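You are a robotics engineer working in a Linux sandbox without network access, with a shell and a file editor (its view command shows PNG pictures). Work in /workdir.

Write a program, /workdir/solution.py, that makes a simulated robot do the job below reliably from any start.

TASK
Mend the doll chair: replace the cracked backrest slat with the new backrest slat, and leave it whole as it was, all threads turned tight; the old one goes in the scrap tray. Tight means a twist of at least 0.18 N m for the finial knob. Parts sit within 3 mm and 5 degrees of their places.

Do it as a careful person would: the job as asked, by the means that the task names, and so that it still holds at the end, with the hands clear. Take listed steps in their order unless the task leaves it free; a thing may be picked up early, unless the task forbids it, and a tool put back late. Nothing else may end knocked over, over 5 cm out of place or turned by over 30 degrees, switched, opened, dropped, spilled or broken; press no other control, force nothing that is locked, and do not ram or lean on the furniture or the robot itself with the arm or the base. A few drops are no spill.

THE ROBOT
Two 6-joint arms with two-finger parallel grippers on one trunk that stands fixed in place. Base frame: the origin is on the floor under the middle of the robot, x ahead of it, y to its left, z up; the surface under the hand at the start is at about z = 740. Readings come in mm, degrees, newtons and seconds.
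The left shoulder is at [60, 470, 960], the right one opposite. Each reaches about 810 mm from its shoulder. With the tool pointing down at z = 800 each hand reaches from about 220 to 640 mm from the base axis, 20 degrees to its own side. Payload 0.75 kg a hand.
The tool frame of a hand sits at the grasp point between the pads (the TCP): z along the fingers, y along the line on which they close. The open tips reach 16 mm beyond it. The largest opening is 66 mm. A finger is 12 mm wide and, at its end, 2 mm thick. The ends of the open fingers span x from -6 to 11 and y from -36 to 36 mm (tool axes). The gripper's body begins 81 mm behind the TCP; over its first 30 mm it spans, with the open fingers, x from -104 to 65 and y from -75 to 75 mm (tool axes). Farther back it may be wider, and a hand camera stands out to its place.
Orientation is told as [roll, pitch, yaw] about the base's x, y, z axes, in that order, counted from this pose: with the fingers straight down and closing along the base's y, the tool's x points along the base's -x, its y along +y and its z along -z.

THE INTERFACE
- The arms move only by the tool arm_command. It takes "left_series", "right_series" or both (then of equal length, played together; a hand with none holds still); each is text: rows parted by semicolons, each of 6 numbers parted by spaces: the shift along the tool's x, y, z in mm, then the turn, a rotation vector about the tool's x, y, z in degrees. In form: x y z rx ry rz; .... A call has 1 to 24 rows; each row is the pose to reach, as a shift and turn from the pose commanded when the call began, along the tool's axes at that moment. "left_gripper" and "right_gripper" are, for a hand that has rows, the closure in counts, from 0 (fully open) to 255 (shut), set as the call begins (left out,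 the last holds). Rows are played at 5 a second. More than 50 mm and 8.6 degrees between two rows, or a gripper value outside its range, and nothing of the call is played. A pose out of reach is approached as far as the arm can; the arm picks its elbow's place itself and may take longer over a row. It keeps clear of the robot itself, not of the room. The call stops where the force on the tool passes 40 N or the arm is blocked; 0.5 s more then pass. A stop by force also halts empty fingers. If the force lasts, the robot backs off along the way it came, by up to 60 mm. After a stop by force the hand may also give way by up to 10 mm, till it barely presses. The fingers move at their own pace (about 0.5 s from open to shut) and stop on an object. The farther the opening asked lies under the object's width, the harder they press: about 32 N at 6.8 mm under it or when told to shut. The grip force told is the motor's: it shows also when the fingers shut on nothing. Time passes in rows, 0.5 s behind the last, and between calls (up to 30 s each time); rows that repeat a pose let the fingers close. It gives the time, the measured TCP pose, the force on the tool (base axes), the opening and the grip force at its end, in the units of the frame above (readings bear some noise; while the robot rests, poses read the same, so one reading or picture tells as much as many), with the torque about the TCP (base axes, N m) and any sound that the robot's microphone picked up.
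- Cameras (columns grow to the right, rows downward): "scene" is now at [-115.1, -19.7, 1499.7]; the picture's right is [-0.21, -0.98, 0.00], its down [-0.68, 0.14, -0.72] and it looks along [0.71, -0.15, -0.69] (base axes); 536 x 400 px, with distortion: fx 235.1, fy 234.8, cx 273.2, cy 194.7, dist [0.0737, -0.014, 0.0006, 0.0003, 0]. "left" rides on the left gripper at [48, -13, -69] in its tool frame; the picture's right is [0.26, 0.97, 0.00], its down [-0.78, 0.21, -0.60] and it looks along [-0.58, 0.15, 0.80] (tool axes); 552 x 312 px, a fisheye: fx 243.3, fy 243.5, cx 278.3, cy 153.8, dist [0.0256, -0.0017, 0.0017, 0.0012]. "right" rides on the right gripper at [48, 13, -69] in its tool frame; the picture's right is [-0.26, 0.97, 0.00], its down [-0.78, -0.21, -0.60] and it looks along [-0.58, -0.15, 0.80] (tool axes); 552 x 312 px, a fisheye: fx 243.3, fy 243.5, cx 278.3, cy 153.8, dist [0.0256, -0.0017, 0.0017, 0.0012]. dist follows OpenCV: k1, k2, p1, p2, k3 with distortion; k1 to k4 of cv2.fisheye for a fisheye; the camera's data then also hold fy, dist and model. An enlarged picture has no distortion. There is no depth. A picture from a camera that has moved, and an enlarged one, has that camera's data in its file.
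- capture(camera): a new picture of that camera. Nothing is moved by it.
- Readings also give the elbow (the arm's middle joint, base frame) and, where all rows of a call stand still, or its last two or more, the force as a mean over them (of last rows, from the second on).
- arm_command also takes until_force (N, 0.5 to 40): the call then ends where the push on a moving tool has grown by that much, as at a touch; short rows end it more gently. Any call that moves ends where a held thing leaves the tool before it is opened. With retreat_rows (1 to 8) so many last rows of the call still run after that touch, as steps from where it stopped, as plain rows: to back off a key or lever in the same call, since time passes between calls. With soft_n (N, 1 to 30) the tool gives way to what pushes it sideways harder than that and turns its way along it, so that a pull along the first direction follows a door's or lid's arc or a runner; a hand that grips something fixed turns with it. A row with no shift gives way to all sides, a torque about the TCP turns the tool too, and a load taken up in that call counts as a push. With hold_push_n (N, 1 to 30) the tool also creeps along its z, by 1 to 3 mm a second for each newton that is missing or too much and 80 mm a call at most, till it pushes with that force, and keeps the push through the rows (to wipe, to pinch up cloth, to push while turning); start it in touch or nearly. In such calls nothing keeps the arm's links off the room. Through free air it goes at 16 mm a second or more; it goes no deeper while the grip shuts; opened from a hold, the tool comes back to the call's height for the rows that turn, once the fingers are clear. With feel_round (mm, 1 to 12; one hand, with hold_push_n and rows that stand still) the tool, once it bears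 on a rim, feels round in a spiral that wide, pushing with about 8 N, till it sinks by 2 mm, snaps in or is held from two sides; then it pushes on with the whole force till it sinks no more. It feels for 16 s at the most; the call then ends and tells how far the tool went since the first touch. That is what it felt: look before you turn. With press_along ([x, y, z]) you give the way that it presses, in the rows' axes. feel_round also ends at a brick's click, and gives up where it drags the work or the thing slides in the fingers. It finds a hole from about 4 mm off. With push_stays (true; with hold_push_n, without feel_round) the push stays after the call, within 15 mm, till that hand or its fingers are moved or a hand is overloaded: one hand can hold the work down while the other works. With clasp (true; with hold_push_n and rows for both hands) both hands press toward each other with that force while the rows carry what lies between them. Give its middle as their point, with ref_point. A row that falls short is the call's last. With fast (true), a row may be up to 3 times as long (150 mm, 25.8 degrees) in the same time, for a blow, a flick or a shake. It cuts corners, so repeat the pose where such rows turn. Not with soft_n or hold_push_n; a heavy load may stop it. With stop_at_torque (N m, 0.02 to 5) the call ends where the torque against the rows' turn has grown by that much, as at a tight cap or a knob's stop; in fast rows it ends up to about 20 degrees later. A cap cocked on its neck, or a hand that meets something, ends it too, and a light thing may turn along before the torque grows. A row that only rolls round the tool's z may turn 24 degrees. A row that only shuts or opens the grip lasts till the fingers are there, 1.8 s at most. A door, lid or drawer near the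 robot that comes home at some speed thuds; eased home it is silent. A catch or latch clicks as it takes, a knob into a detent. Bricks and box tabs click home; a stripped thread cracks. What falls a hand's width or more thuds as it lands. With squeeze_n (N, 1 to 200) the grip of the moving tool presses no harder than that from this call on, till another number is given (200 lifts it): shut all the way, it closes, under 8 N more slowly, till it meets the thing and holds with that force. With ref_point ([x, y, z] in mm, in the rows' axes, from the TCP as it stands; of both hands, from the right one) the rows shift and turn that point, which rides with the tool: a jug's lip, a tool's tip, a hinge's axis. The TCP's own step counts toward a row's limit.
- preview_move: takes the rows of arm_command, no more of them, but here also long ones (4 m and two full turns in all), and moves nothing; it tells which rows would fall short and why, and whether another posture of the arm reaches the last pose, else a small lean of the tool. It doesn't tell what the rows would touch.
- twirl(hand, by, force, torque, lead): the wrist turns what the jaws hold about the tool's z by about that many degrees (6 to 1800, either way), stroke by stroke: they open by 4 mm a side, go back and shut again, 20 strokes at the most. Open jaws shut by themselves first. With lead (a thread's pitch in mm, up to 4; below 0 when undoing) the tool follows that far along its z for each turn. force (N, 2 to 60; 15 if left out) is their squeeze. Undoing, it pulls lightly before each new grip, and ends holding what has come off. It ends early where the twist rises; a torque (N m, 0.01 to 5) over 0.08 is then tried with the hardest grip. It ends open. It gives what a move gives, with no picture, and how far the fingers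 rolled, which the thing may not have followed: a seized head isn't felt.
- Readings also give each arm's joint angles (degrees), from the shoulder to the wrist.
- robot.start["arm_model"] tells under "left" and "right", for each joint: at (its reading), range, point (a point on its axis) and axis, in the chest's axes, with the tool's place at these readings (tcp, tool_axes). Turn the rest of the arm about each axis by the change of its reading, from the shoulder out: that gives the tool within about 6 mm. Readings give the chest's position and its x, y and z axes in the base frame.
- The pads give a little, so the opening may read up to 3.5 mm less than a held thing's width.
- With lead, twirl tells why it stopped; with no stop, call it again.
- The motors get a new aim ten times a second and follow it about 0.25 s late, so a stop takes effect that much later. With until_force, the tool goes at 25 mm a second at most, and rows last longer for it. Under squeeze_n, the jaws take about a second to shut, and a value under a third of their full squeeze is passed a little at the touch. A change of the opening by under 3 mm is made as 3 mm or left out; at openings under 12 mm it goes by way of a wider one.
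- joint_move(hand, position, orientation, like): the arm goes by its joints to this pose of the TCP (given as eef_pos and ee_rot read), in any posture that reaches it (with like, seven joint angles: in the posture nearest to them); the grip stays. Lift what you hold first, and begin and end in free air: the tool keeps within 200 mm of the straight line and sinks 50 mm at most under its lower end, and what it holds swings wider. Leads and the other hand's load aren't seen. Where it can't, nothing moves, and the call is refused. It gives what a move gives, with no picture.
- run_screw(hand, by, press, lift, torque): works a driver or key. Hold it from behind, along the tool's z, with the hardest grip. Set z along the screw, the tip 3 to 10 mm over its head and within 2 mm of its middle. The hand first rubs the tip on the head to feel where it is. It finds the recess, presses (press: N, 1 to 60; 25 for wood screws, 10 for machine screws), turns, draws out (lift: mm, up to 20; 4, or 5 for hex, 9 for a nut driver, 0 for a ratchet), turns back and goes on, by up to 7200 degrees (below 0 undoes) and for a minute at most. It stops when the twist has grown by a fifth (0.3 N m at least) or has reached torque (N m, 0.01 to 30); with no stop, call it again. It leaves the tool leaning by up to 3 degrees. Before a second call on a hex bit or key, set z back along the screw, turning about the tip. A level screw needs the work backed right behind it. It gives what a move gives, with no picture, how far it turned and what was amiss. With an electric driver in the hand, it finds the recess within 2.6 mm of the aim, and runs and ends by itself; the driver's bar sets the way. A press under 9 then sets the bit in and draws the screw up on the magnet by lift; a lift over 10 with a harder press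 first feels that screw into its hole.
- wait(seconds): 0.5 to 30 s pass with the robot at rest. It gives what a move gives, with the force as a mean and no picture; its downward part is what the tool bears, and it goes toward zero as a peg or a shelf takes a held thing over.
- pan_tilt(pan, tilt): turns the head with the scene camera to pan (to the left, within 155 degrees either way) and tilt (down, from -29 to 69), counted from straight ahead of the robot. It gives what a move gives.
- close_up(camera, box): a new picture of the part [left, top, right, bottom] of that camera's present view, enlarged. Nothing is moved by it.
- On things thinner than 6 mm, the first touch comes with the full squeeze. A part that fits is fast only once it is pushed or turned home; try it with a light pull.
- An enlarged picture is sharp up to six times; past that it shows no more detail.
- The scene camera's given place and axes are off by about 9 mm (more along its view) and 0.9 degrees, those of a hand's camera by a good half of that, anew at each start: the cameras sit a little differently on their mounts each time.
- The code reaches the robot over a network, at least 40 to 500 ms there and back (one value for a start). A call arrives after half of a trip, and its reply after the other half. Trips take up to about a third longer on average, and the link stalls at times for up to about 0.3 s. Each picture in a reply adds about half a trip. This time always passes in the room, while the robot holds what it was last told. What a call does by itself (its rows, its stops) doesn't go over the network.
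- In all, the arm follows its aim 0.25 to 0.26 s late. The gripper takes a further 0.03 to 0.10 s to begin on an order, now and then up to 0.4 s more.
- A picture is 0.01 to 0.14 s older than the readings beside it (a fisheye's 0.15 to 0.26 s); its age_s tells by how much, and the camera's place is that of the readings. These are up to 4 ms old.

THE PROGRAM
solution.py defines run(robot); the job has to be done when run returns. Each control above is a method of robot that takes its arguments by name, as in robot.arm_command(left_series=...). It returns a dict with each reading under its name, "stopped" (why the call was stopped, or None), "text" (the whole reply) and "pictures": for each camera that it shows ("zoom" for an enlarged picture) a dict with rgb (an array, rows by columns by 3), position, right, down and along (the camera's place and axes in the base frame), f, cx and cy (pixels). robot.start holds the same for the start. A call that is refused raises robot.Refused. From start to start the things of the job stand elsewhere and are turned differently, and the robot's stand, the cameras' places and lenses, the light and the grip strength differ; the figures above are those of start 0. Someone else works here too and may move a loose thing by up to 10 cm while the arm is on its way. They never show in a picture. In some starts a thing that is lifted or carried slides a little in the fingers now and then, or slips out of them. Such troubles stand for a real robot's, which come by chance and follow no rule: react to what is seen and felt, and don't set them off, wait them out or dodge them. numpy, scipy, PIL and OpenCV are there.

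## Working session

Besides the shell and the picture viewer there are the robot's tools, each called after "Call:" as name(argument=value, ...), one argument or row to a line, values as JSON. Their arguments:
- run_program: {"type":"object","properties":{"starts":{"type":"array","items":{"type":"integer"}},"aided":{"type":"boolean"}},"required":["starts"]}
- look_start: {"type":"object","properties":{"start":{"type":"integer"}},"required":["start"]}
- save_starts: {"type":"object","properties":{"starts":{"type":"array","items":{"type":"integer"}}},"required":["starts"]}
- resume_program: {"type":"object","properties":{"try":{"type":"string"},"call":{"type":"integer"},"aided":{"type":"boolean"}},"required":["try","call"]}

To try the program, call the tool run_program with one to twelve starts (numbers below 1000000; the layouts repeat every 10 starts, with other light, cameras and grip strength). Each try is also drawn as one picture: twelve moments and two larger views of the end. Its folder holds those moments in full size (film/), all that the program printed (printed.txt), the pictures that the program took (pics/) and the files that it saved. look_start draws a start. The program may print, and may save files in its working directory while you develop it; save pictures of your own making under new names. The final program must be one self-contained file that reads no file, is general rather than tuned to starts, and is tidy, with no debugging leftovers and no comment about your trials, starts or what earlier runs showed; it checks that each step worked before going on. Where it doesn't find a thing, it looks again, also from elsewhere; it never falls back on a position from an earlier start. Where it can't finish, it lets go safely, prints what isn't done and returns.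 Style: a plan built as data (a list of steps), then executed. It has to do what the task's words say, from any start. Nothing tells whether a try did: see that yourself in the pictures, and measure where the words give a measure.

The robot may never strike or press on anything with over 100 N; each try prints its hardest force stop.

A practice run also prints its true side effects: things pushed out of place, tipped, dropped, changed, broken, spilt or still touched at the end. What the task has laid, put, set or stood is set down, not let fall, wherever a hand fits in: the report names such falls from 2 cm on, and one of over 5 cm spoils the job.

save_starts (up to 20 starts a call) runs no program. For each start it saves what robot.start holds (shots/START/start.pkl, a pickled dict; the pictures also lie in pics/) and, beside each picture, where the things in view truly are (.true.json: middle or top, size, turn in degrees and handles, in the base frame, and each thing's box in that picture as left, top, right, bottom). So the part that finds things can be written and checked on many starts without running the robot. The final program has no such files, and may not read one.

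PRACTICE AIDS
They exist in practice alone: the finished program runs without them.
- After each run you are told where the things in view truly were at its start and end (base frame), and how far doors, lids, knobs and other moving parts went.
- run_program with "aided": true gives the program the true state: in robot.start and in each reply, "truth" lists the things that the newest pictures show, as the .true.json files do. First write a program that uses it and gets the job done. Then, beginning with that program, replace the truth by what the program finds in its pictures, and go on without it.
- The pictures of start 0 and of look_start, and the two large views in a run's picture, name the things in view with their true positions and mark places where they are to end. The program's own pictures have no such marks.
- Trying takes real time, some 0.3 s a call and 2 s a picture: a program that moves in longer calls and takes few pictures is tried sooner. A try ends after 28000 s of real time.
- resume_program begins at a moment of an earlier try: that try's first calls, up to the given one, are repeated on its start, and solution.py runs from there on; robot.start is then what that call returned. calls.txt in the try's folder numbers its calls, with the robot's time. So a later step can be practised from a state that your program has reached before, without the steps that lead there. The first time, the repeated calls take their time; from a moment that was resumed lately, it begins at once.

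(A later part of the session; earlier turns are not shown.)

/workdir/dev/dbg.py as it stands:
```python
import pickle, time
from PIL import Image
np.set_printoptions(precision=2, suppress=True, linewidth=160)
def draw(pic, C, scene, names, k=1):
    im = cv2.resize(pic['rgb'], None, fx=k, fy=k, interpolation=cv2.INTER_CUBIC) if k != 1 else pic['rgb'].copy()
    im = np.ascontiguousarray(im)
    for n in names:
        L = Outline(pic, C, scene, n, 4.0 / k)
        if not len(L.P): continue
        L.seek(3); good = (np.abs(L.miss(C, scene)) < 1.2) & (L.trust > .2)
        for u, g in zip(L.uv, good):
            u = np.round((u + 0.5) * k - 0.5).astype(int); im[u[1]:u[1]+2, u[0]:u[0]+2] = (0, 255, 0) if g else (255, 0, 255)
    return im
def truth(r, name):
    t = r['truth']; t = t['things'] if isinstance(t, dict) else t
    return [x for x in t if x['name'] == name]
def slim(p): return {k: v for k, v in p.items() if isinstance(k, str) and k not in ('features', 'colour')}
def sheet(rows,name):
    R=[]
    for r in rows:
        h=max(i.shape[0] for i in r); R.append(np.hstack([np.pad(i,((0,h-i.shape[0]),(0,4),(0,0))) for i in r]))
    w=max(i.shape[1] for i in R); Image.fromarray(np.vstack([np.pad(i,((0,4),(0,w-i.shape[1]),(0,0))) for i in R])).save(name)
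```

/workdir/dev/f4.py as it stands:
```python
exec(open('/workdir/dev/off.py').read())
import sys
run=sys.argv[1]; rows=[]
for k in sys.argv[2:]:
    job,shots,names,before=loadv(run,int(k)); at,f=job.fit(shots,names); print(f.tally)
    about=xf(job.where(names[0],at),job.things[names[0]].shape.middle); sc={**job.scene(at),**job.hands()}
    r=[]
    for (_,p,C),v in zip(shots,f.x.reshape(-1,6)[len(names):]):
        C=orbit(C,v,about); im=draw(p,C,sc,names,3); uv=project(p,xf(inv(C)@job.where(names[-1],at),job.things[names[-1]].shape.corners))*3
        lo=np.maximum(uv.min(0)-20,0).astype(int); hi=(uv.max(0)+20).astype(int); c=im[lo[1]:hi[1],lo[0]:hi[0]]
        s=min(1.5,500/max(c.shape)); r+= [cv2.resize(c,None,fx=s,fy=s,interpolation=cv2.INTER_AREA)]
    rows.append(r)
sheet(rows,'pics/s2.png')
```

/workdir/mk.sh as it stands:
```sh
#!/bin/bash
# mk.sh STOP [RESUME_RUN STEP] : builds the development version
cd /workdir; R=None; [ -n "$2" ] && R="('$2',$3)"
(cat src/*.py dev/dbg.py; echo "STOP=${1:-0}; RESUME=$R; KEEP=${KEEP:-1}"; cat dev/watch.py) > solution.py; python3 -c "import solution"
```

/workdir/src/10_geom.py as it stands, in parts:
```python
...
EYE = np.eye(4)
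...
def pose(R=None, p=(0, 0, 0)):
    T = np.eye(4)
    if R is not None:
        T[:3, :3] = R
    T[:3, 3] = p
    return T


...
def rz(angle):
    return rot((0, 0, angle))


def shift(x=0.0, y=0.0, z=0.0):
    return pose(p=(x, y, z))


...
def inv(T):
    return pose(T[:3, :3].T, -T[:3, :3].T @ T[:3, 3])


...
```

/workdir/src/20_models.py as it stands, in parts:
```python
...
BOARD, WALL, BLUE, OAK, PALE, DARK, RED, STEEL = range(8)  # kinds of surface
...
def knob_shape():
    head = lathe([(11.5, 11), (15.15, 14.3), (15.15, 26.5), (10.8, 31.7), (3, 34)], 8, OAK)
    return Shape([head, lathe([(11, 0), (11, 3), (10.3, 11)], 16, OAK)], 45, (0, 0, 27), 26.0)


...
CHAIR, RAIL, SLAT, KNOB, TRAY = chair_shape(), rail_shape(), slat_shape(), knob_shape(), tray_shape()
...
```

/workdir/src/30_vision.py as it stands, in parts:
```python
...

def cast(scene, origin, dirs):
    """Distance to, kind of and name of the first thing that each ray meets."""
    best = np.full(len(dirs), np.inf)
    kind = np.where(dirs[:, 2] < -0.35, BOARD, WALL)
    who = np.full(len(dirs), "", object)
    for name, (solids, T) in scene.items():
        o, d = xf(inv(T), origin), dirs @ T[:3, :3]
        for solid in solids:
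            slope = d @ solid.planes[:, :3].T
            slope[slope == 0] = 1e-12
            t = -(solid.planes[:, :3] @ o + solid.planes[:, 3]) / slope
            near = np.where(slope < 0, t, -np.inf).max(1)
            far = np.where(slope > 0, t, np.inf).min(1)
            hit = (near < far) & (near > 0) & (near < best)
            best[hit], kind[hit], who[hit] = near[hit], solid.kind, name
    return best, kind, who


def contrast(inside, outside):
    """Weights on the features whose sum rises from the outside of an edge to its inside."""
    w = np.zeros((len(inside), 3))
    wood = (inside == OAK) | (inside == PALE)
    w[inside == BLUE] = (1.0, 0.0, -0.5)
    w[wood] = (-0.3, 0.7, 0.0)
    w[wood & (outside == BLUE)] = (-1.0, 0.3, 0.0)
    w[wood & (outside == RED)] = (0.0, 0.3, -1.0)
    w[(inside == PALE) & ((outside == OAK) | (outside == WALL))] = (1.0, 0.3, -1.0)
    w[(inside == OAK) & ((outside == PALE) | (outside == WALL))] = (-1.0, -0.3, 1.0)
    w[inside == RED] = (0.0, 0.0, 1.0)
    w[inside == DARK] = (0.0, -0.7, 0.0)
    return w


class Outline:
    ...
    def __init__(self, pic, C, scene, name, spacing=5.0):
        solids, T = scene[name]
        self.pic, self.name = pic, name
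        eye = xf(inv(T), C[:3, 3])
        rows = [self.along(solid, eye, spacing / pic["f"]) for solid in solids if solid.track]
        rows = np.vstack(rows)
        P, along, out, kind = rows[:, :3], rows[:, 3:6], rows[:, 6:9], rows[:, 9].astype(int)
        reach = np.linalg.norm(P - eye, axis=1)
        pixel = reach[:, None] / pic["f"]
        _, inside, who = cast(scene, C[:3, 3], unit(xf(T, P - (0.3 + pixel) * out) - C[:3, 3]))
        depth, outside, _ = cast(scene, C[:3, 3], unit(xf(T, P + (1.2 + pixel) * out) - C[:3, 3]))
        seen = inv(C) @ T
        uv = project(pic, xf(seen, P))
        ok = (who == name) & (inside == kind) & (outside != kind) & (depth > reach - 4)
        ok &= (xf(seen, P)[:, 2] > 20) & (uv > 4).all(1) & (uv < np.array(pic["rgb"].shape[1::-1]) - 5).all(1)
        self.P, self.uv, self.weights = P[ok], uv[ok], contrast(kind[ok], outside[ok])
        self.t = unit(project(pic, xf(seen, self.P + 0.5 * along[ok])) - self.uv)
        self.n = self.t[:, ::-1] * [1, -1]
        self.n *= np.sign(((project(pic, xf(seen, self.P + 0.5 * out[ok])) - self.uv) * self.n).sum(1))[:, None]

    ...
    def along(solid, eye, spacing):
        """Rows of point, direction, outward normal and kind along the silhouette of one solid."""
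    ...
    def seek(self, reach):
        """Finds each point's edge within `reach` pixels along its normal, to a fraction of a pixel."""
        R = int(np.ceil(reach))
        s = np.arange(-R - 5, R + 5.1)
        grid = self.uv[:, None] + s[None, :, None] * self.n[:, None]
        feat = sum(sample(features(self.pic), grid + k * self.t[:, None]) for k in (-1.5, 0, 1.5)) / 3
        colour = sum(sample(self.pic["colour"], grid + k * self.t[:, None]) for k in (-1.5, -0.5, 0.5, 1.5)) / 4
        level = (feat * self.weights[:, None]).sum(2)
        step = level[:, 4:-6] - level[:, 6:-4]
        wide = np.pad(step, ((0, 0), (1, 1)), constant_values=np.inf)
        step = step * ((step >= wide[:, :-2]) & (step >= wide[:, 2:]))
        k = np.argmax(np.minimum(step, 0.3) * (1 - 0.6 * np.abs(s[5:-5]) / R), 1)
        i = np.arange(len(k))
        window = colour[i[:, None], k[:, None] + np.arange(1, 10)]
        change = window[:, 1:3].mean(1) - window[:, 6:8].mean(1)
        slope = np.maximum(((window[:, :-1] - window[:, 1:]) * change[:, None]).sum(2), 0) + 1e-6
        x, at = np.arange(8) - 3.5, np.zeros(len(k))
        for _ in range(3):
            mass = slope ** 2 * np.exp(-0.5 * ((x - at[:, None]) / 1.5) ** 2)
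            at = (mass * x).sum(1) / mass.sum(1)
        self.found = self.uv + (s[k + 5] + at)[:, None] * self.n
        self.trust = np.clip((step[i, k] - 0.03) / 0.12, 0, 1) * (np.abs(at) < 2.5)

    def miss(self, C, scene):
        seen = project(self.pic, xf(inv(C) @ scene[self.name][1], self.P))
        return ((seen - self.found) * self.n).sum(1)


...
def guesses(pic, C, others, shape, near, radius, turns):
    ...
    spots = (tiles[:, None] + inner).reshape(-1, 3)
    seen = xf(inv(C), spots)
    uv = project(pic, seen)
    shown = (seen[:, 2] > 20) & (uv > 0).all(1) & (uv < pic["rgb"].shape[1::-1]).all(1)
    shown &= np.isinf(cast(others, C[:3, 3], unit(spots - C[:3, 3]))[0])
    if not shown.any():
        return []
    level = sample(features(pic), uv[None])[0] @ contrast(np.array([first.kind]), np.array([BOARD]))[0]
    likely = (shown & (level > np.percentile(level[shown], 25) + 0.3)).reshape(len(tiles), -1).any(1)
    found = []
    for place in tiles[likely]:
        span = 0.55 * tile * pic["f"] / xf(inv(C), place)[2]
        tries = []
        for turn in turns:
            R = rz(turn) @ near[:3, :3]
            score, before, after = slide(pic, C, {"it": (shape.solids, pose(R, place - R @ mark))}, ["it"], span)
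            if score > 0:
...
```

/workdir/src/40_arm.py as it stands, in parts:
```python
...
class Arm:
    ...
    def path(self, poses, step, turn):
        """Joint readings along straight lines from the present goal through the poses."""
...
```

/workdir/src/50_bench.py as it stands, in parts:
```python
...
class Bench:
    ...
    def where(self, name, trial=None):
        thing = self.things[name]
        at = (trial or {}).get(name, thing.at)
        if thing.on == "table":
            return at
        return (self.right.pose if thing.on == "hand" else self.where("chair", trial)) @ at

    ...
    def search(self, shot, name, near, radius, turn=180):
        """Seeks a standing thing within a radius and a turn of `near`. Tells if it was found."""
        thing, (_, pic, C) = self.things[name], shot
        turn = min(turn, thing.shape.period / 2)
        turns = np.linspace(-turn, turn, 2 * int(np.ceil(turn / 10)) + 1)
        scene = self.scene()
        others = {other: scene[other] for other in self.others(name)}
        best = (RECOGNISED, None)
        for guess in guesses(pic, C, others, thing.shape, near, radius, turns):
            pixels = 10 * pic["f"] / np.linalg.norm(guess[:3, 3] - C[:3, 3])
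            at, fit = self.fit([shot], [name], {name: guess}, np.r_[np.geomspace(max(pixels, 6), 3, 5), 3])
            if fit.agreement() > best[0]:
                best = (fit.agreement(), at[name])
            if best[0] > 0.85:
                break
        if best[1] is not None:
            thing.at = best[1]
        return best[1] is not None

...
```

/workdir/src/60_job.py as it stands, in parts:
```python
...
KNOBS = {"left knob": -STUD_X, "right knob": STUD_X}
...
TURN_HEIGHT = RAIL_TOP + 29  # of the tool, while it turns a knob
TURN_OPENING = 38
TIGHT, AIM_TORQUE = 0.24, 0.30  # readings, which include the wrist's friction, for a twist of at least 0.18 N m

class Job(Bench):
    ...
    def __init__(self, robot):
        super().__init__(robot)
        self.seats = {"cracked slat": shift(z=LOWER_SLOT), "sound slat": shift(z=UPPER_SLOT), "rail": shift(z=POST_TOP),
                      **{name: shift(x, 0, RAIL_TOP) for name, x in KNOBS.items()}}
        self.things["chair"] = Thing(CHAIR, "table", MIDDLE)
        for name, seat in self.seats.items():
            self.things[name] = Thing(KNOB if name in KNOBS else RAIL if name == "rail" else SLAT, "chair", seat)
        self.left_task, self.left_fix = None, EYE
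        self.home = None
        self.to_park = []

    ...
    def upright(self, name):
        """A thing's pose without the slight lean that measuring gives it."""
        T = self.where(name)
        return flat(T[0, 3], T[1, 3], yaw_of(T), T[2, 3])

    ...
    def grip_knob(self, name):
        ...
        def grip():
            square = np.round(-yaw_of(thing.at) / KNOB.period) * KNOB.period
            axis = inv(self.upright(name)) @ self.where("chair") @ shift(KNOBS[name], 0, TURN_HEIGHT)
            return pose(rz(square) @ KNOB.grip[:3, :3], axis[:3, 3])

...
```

View /workdir/pics/s.png

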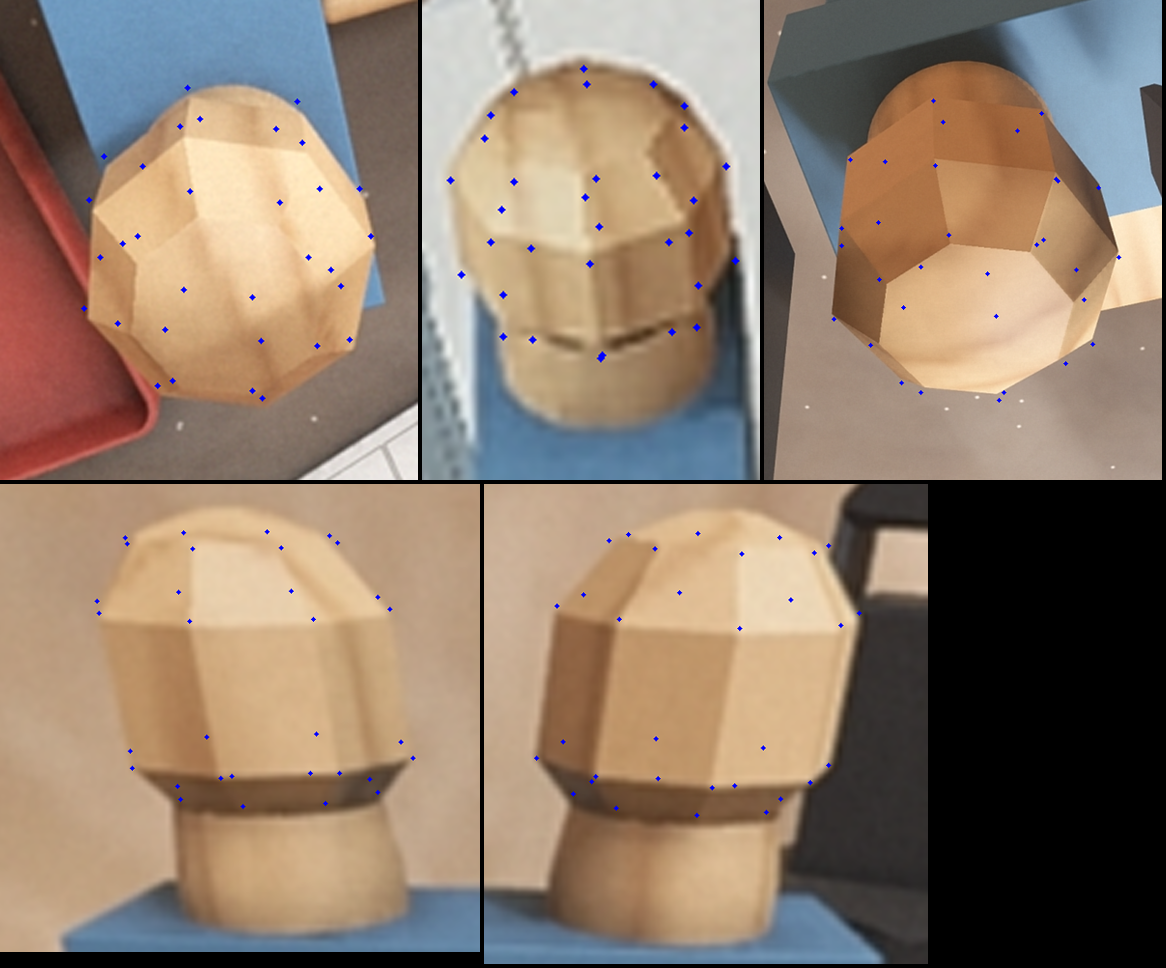

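```bash
cd /workdir && python3 - <<'E'
def sub(f,*pairs):
    s=open(f).read()
    for a,b in pairs:
        assert s.count(a)==1,(a,s.count(a)); s=s.replace(a,b)
    open(f,'w').write(s)
open('dev/sub.py','w').write('''def sub(f,*pairs):
    f='/workdir/'+f; s=open(f).read()
    for a,b in pairs:
        assert s.count(a)==1,(a,s.count(a)); s=s.replace(a,b)
    open(f,'w').write(s)
def cut(f,a,b,new):
    f='/workdir/'+f; s=open(f).read(); assert s.count(a)==1,(a,s.count(a)); i=s.index(a); j=s.index(b,i+1) if b else len(s)
    open(f,'w').write(s[:i]+new+s[j:])
''')
sub('src/20_models.py',
 ("[(11.5, 11), (15.15, 14.3), (15.15, 26.5), (10.8, 31.7), (3, 34)]","[(10, 11), (14, 14), (14, 26.3), (9.5, 31.6), (1, 34)]"),
 ("[(11, 0), (11, 3), (10.3, 11)], 16, OAK)], 45, (0, 0, 27), 26.0)","[(11, 0), (11, 3), (10.5, 7), (9.6, 11)], 16, OAK)], 45, (0, 0, 27), 25.0)"))
sub('src/30_vision.py',
 ("    w[wood] = (-0.3, 0.7, 0.0)\n","    w[inside == OAK] = (-0.9, 0.35, 0.0)\n    w[inside == PALE] = (-0.3, 0.7, 0.0)\n"),
 ("25) + 0.3))","25) + 0.22))"),
 ("        rows = [self.along(solid, eye, spacing / pic[\"f\"]) for solid in solids if solid.track]\n        rows = np.vstack(rows)\n",
  "        far = np.linalg.norm(eye - np.mean([solid.points.mean(0) for solid in solids], axis=0))\n"
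  "        self.grain = max(1.0, FINEST * pic[\"f\"] / far)  # pixels that count as one\n"
  "        rows = np.vstack([self.along(solid, eye, spacing * self.grain / pic[\"f\"]) for solid in solids if solid.track])\n"),
 ("        R = int(np.ceil(reach))\n","        R = int(np.ceil(reach * self.grain))\n"),
 ("        return ((seen - self.found) * self.n).sum(1)\n","        return ((seen - self.found) * self.n).sum(1) / self.grain\n"),
 ("def cast(scene","FINEST = 0.3  # the shapes are true to about so many mm\n\n\ndef cast(scene"))
sub('src/50_bench.py',("pixels = 10 * pic[\"f\"] / np.linalg.norm(guess[:3, 3] - C[:3, 3])","pixels = 10 * min(pic[\"f\"] / np.linalg.norm(guess[:3, 3] - C[:3, 3]), 1 / FINEST)"))
sub('src/60_job.py',
 ("TIGHT, AIM_TORQUE = 0.24, 0.30","TIGHT, AIM_TORQUE = 0.27, 0.32"),
 ("        self.left_task, self.left_fix = None, EYE\n","        for name in KNOBS:\n            self.things[name].at = self.seats[name] @ pose(rz(KNOB.period / 2))\n        self.left_task, self.left_fix = None, EYE\n"),
 ("""            axis = inv(self.upright(name)) @ self.where("chair") @ shift(KNOBS[name], 0, TURN_HEIGHT)
            return pose(rz(square) @ KNOB.grip[:3, :3], axis[:3, 3])""","""            return pose(rz(square) @ KNOB.grip[:3, :3], (0, 0, TURN_HEIGHT - thing.at[2, 3]))"""))
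E
python3 - <<'E'
import pickle,numpy as np,sys
sys.path.insert(0,'/workdir')
exec(open('/workdir/dev/load.py').read())
f='/workdir/runs/022_start8/step04.pkl'; st=pickle.load(open(f,'rb'))
for n in KNOBS:
    s,on,at,m=st['things'][n]; st['things'][n]=(s,on,shift(KNOBS[n],0,241)@pose(rz(22.5)),m)
pickle.dump(st,open(f,'wb'))
for k in (1,3):
    f=f'/workdir/runs/023_start8/v00{k}.pkl'; v=pickle.load(open(f,'rb')); st=v[0]
    for n in KNOBS:
        s,on,at,m=st['things'][n]; st['things'][n]=(s,on,shift(KNOBS[n],0,241)@pose(rz(22.5)),m)
    pickle.dump(v,open(f,'wb'))
E
python3 dev/f4.py 023_start8 1 3; python3 dev/f1.py | awk '{print $1,$2,$3,$4}' | tr '\n' ';'; ./mk.sh 0 022_start8 4
```

```text
{(0, 'chair'): array([10, 10]), (0, 'left knob'): array([69, 77]), (1, 'chair'): array([134, 148]), (1, 'left knob'): array([30, 31])}
{(0, 'chair'): array([12, 12]), (0, 'left knob'): array([65, 80]), (1, 'chair'): array([135, 149]), (1, 'left knob'): array([30, 31])}
10 chair True 0.68;10 tray True 0.79;10 new slat True;11 chair True 0.75;11 tray True 0.78;11 new slat True;12 chair True 0.84;12 tray True 0.82;12 new slat True;13 chair True 0.99;13 tray True 0.71;13 new slat True;18 chair True 0.84;18 tray True 0.78;18 new slat True;19 chair True 0.57;19 tray True 0.77;19 new slat True;
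```

Call:
resume_program(
  try="022_start8",
  call=43,
  aided=true,
)

```text
start 8: the program ran to its end; ended at 630 s after 296 calls; force stops 4, the hardest at 47 N; side effects: none; picture: runs/024_start8/film.png
truly, at the start (base frame, mm): doll chair middle [412.0, -93.0, 864.0], turned -107.0 degrees; backrest slat middle [309.0, -315.0, 763.0], turned -96.0 degrees; backrest slat middle [474.0, -112.0, 937.0], turned -107.0 degrees; crest rail middle [474.0, -112.0, 977.0], turned -107.0 degrees; finial knob middle [495.0, -40.0, 998.0], turned -107.0 degrees; finial knob middle [452.0, -183.0, 998.0], turned -107.0 degrees; cracked backrest slat middle [474.0, -112.0, 891.0], turned -107.0 degrees; doll scrap top [477.0, -303.0, 744.0], turned -98.0 degrees; long spacer middle [346.0, 444.0, 750.0], turned 1.0 degrees; scrap tray middle [477.0, -303.0, 755.0], turned -98.0 degrees; long spacer middle [348.0, 373.0, 750.0], turned -180.0 degrees; short spacer middle [322.0, 302.0, 750.0], turned 0.0 degrees; long spacer middle [482.0, 443.0, 750.0], turned 179.0 degrees
truly, at the end (base frame, mm): doll chair middle [395.0, -74.0, 864.0], turned 165.0 degrees; backrest slat middle [379.0, -136.0, 891.0], turned 165.0 degrees; backrest slat middle [314.0, -566.0, 763.0], turned -90.0 degrees; crest rail middle [497.0, -532.0, 756.0], turned 90.0 degrees; finial knob middle [404.0, -581.0, 757.0], turned -112.0 degrees; finial knob middle [566.0, -491.0, 757.0], turned 159.0 degrees; cracked backrest slat middle [476.0, -301.0, 767.0], turned -7.0 degrees; doll scrap top [477.0, -303.0, 744.0], turned -98.0 degrees; short spacer middle [414.0, 301.0, 750.0], turned 2.0 degrees; short spacer middle [506.0, 302.0, 750.0], turned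 -1.0 degrees; short spacer middle [322.0, 302.0, 750.0], turned 0.0 degrees; short spacer middle [596.0, 301.0, 750.0], turned -2.0 degrees; long spacer middle [484.0, 372.0, 750.0], turned -1.0 degrees; long spacer middle [348.0, 373.0, 750.0], turned -180.0 degrees; scrap tray middle [477.0, -303.0, 755.0], turned -98.0 degrees; short spacer middle [596.0, 372.0, 750.0], turned 1.0 degrees
top); the commanded pose is now the measured one
   [call 329 t 618.5   stops so far: 1, the hardest at 44 N ]
   [call 330 t 619.6   stops so far: 1, the hardest at 44 N ]
   [call 331 t 620.9 STOP stopped in row 4 (right hand): the force on the tool passed its limit at 47 N (the readings are from after the stop); the commanded pose is now the measured one stops so far: 2, the hardest at 47 N | stopped in row 4 (right hand): the force on the tool passed its limit at 47 N (the readings are from after the stop); the ]
trouble with 'put the sound slat back': the right arm was stopped: stopped in row 4 (right hand): the force on the tool passed its limit at 47 N (the readings are from after the stop); the commanded pose is now the measured one
   [call 332 t 622.2   stops so far: 2, the hardest at 47 N ]
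   [call 333 t 623.4   stops so far: 2, the hardest at 47 N ]
   [call 334 t 624.6 STOP stopped in row 4 (right hand): the force on the tool passed its limit at 44 N (the readings are from after the stop); the commanded pose is now the measured one stops so far: 3, the hardest at 47 N | stopped in row 4 (right hand): the force on the tool passed its limit at 44 N (the readings are from after the stop); the ]
trouble with 'put the sound slat back': the right arm was stopped: stopped in row 4 (right hand): the force on the tool passed its limit at 44 N (the readings are from after the stop); the commanded pose is now the measured one
   [call 335 t 625.7   stops so far: 3, the hardest at 47 N ]
   [call 336 t 626.9   stops so far: 3, the hardest at 47 N ]
   [call 337 t 628.1 STOP stopped in row 4 (right hand): the force on the tool passed its limit at 45 N (the readings are from after the stop); the commanded pose is now the measured one stops so far: 4, the hardest at 47 N | stopped in row 4 (right hand): the force on the tool passed its limit at 45 N (the readings are from after the stop); the ]
trouble with 'put the sound slat back': the right arm was stopped: stopped in row 4 (right hand): the force on the tool passed its limit at 45 N (the readings are from after the stop); the commanded pose is now the measured one
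   [call 338 t 629.3   stops so far: 4, the hardest at 47 N ]
   [call 339 t 630.5   stops so far: 4, the hardest at 47 N ]
left undone ['put the sound slat back', 'put the rail back', 'put the right knob back', 'tighten the right knob', 'put the left knob back', 'tighten the left knob', 'put the chair back where it stood', 'clear the hands']
```

```bash
cd /workdir; ls; ls src dev runs | head -100; wc -l src/*; cat build.sh mk.sh
```

```text
build.sh
dev
mk.sh
pics
runs
sheet.py
shots
solution.py
src
start0
dev:
Cs.pkl
Cs2.pkl
a1.py
a10.py
a11.py
a2.py
a3.py
a4.py
a5.py
a6.py
a7.py
a8.py
a9.py
b1.py
b2.py
b3.py
b4.py
b5.py
ba.py
base.py
c1.py
c2.py
c3.py
c4.py
cad.py
cal.pkl
calib.pkl
cat.py
dbg.py
e1.py
e10.py
e11.py
e12.py
e13.py
e14.py
e2.py
e3.py
e4.py
e5.py
e6.py
e7.py
e8.py
e9.py
f1.py
f2.py
f3.py
f4.py
f5.py
harness.py
load.py
off.py
old
plot.py
state_undo.pkl
sub.py
vis.py
watch.py

runs:
002_start0
003_start0
004_start0
005_start0
006_start0
006_start1
006_start2
006_start3
006_start4
006_start5
007_start0
007_start3
007_start5
008_start0
008_start5
009_start0
010_start0
010_start5
011_start6
012_start6
013_start6
014_start6
015_start6
016_start6
017_start6
018_start0
018_start6
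019_start0
019_start6
020_start6
021_start10
021_start11
021_start12
021_start13
021_start18
021_start19
022_start7
022_start8
023_start8
024_start8
   86 src/10_geom.py
  125 src/20_models.py
  279 src/30_vision.py
  188 src/40_arm.py
  245 src/50_bench.py
  526 src/60_job.py
   48 src/70_plan.py
 1497 total
#!/bin/bash
# build.sh [extra files] : concatenates the sources into solution.py
cd /workdir; cat src/*.py "$@" > solution.py
#!/bin/bash
# mk.sh STOP [RESUME_RUN STEP] : builds the development version
cd /workdir; R=None; [ -n "$2" ] && R="('$2',$3)"
(cat src/*.py dev/dbg.py; echo "STOP=${1:-0}; RESUME=$R; KEEP=${KEEP:-1}"; cat dev/watch.py) > solution.py; python3 -c "import solution"
```

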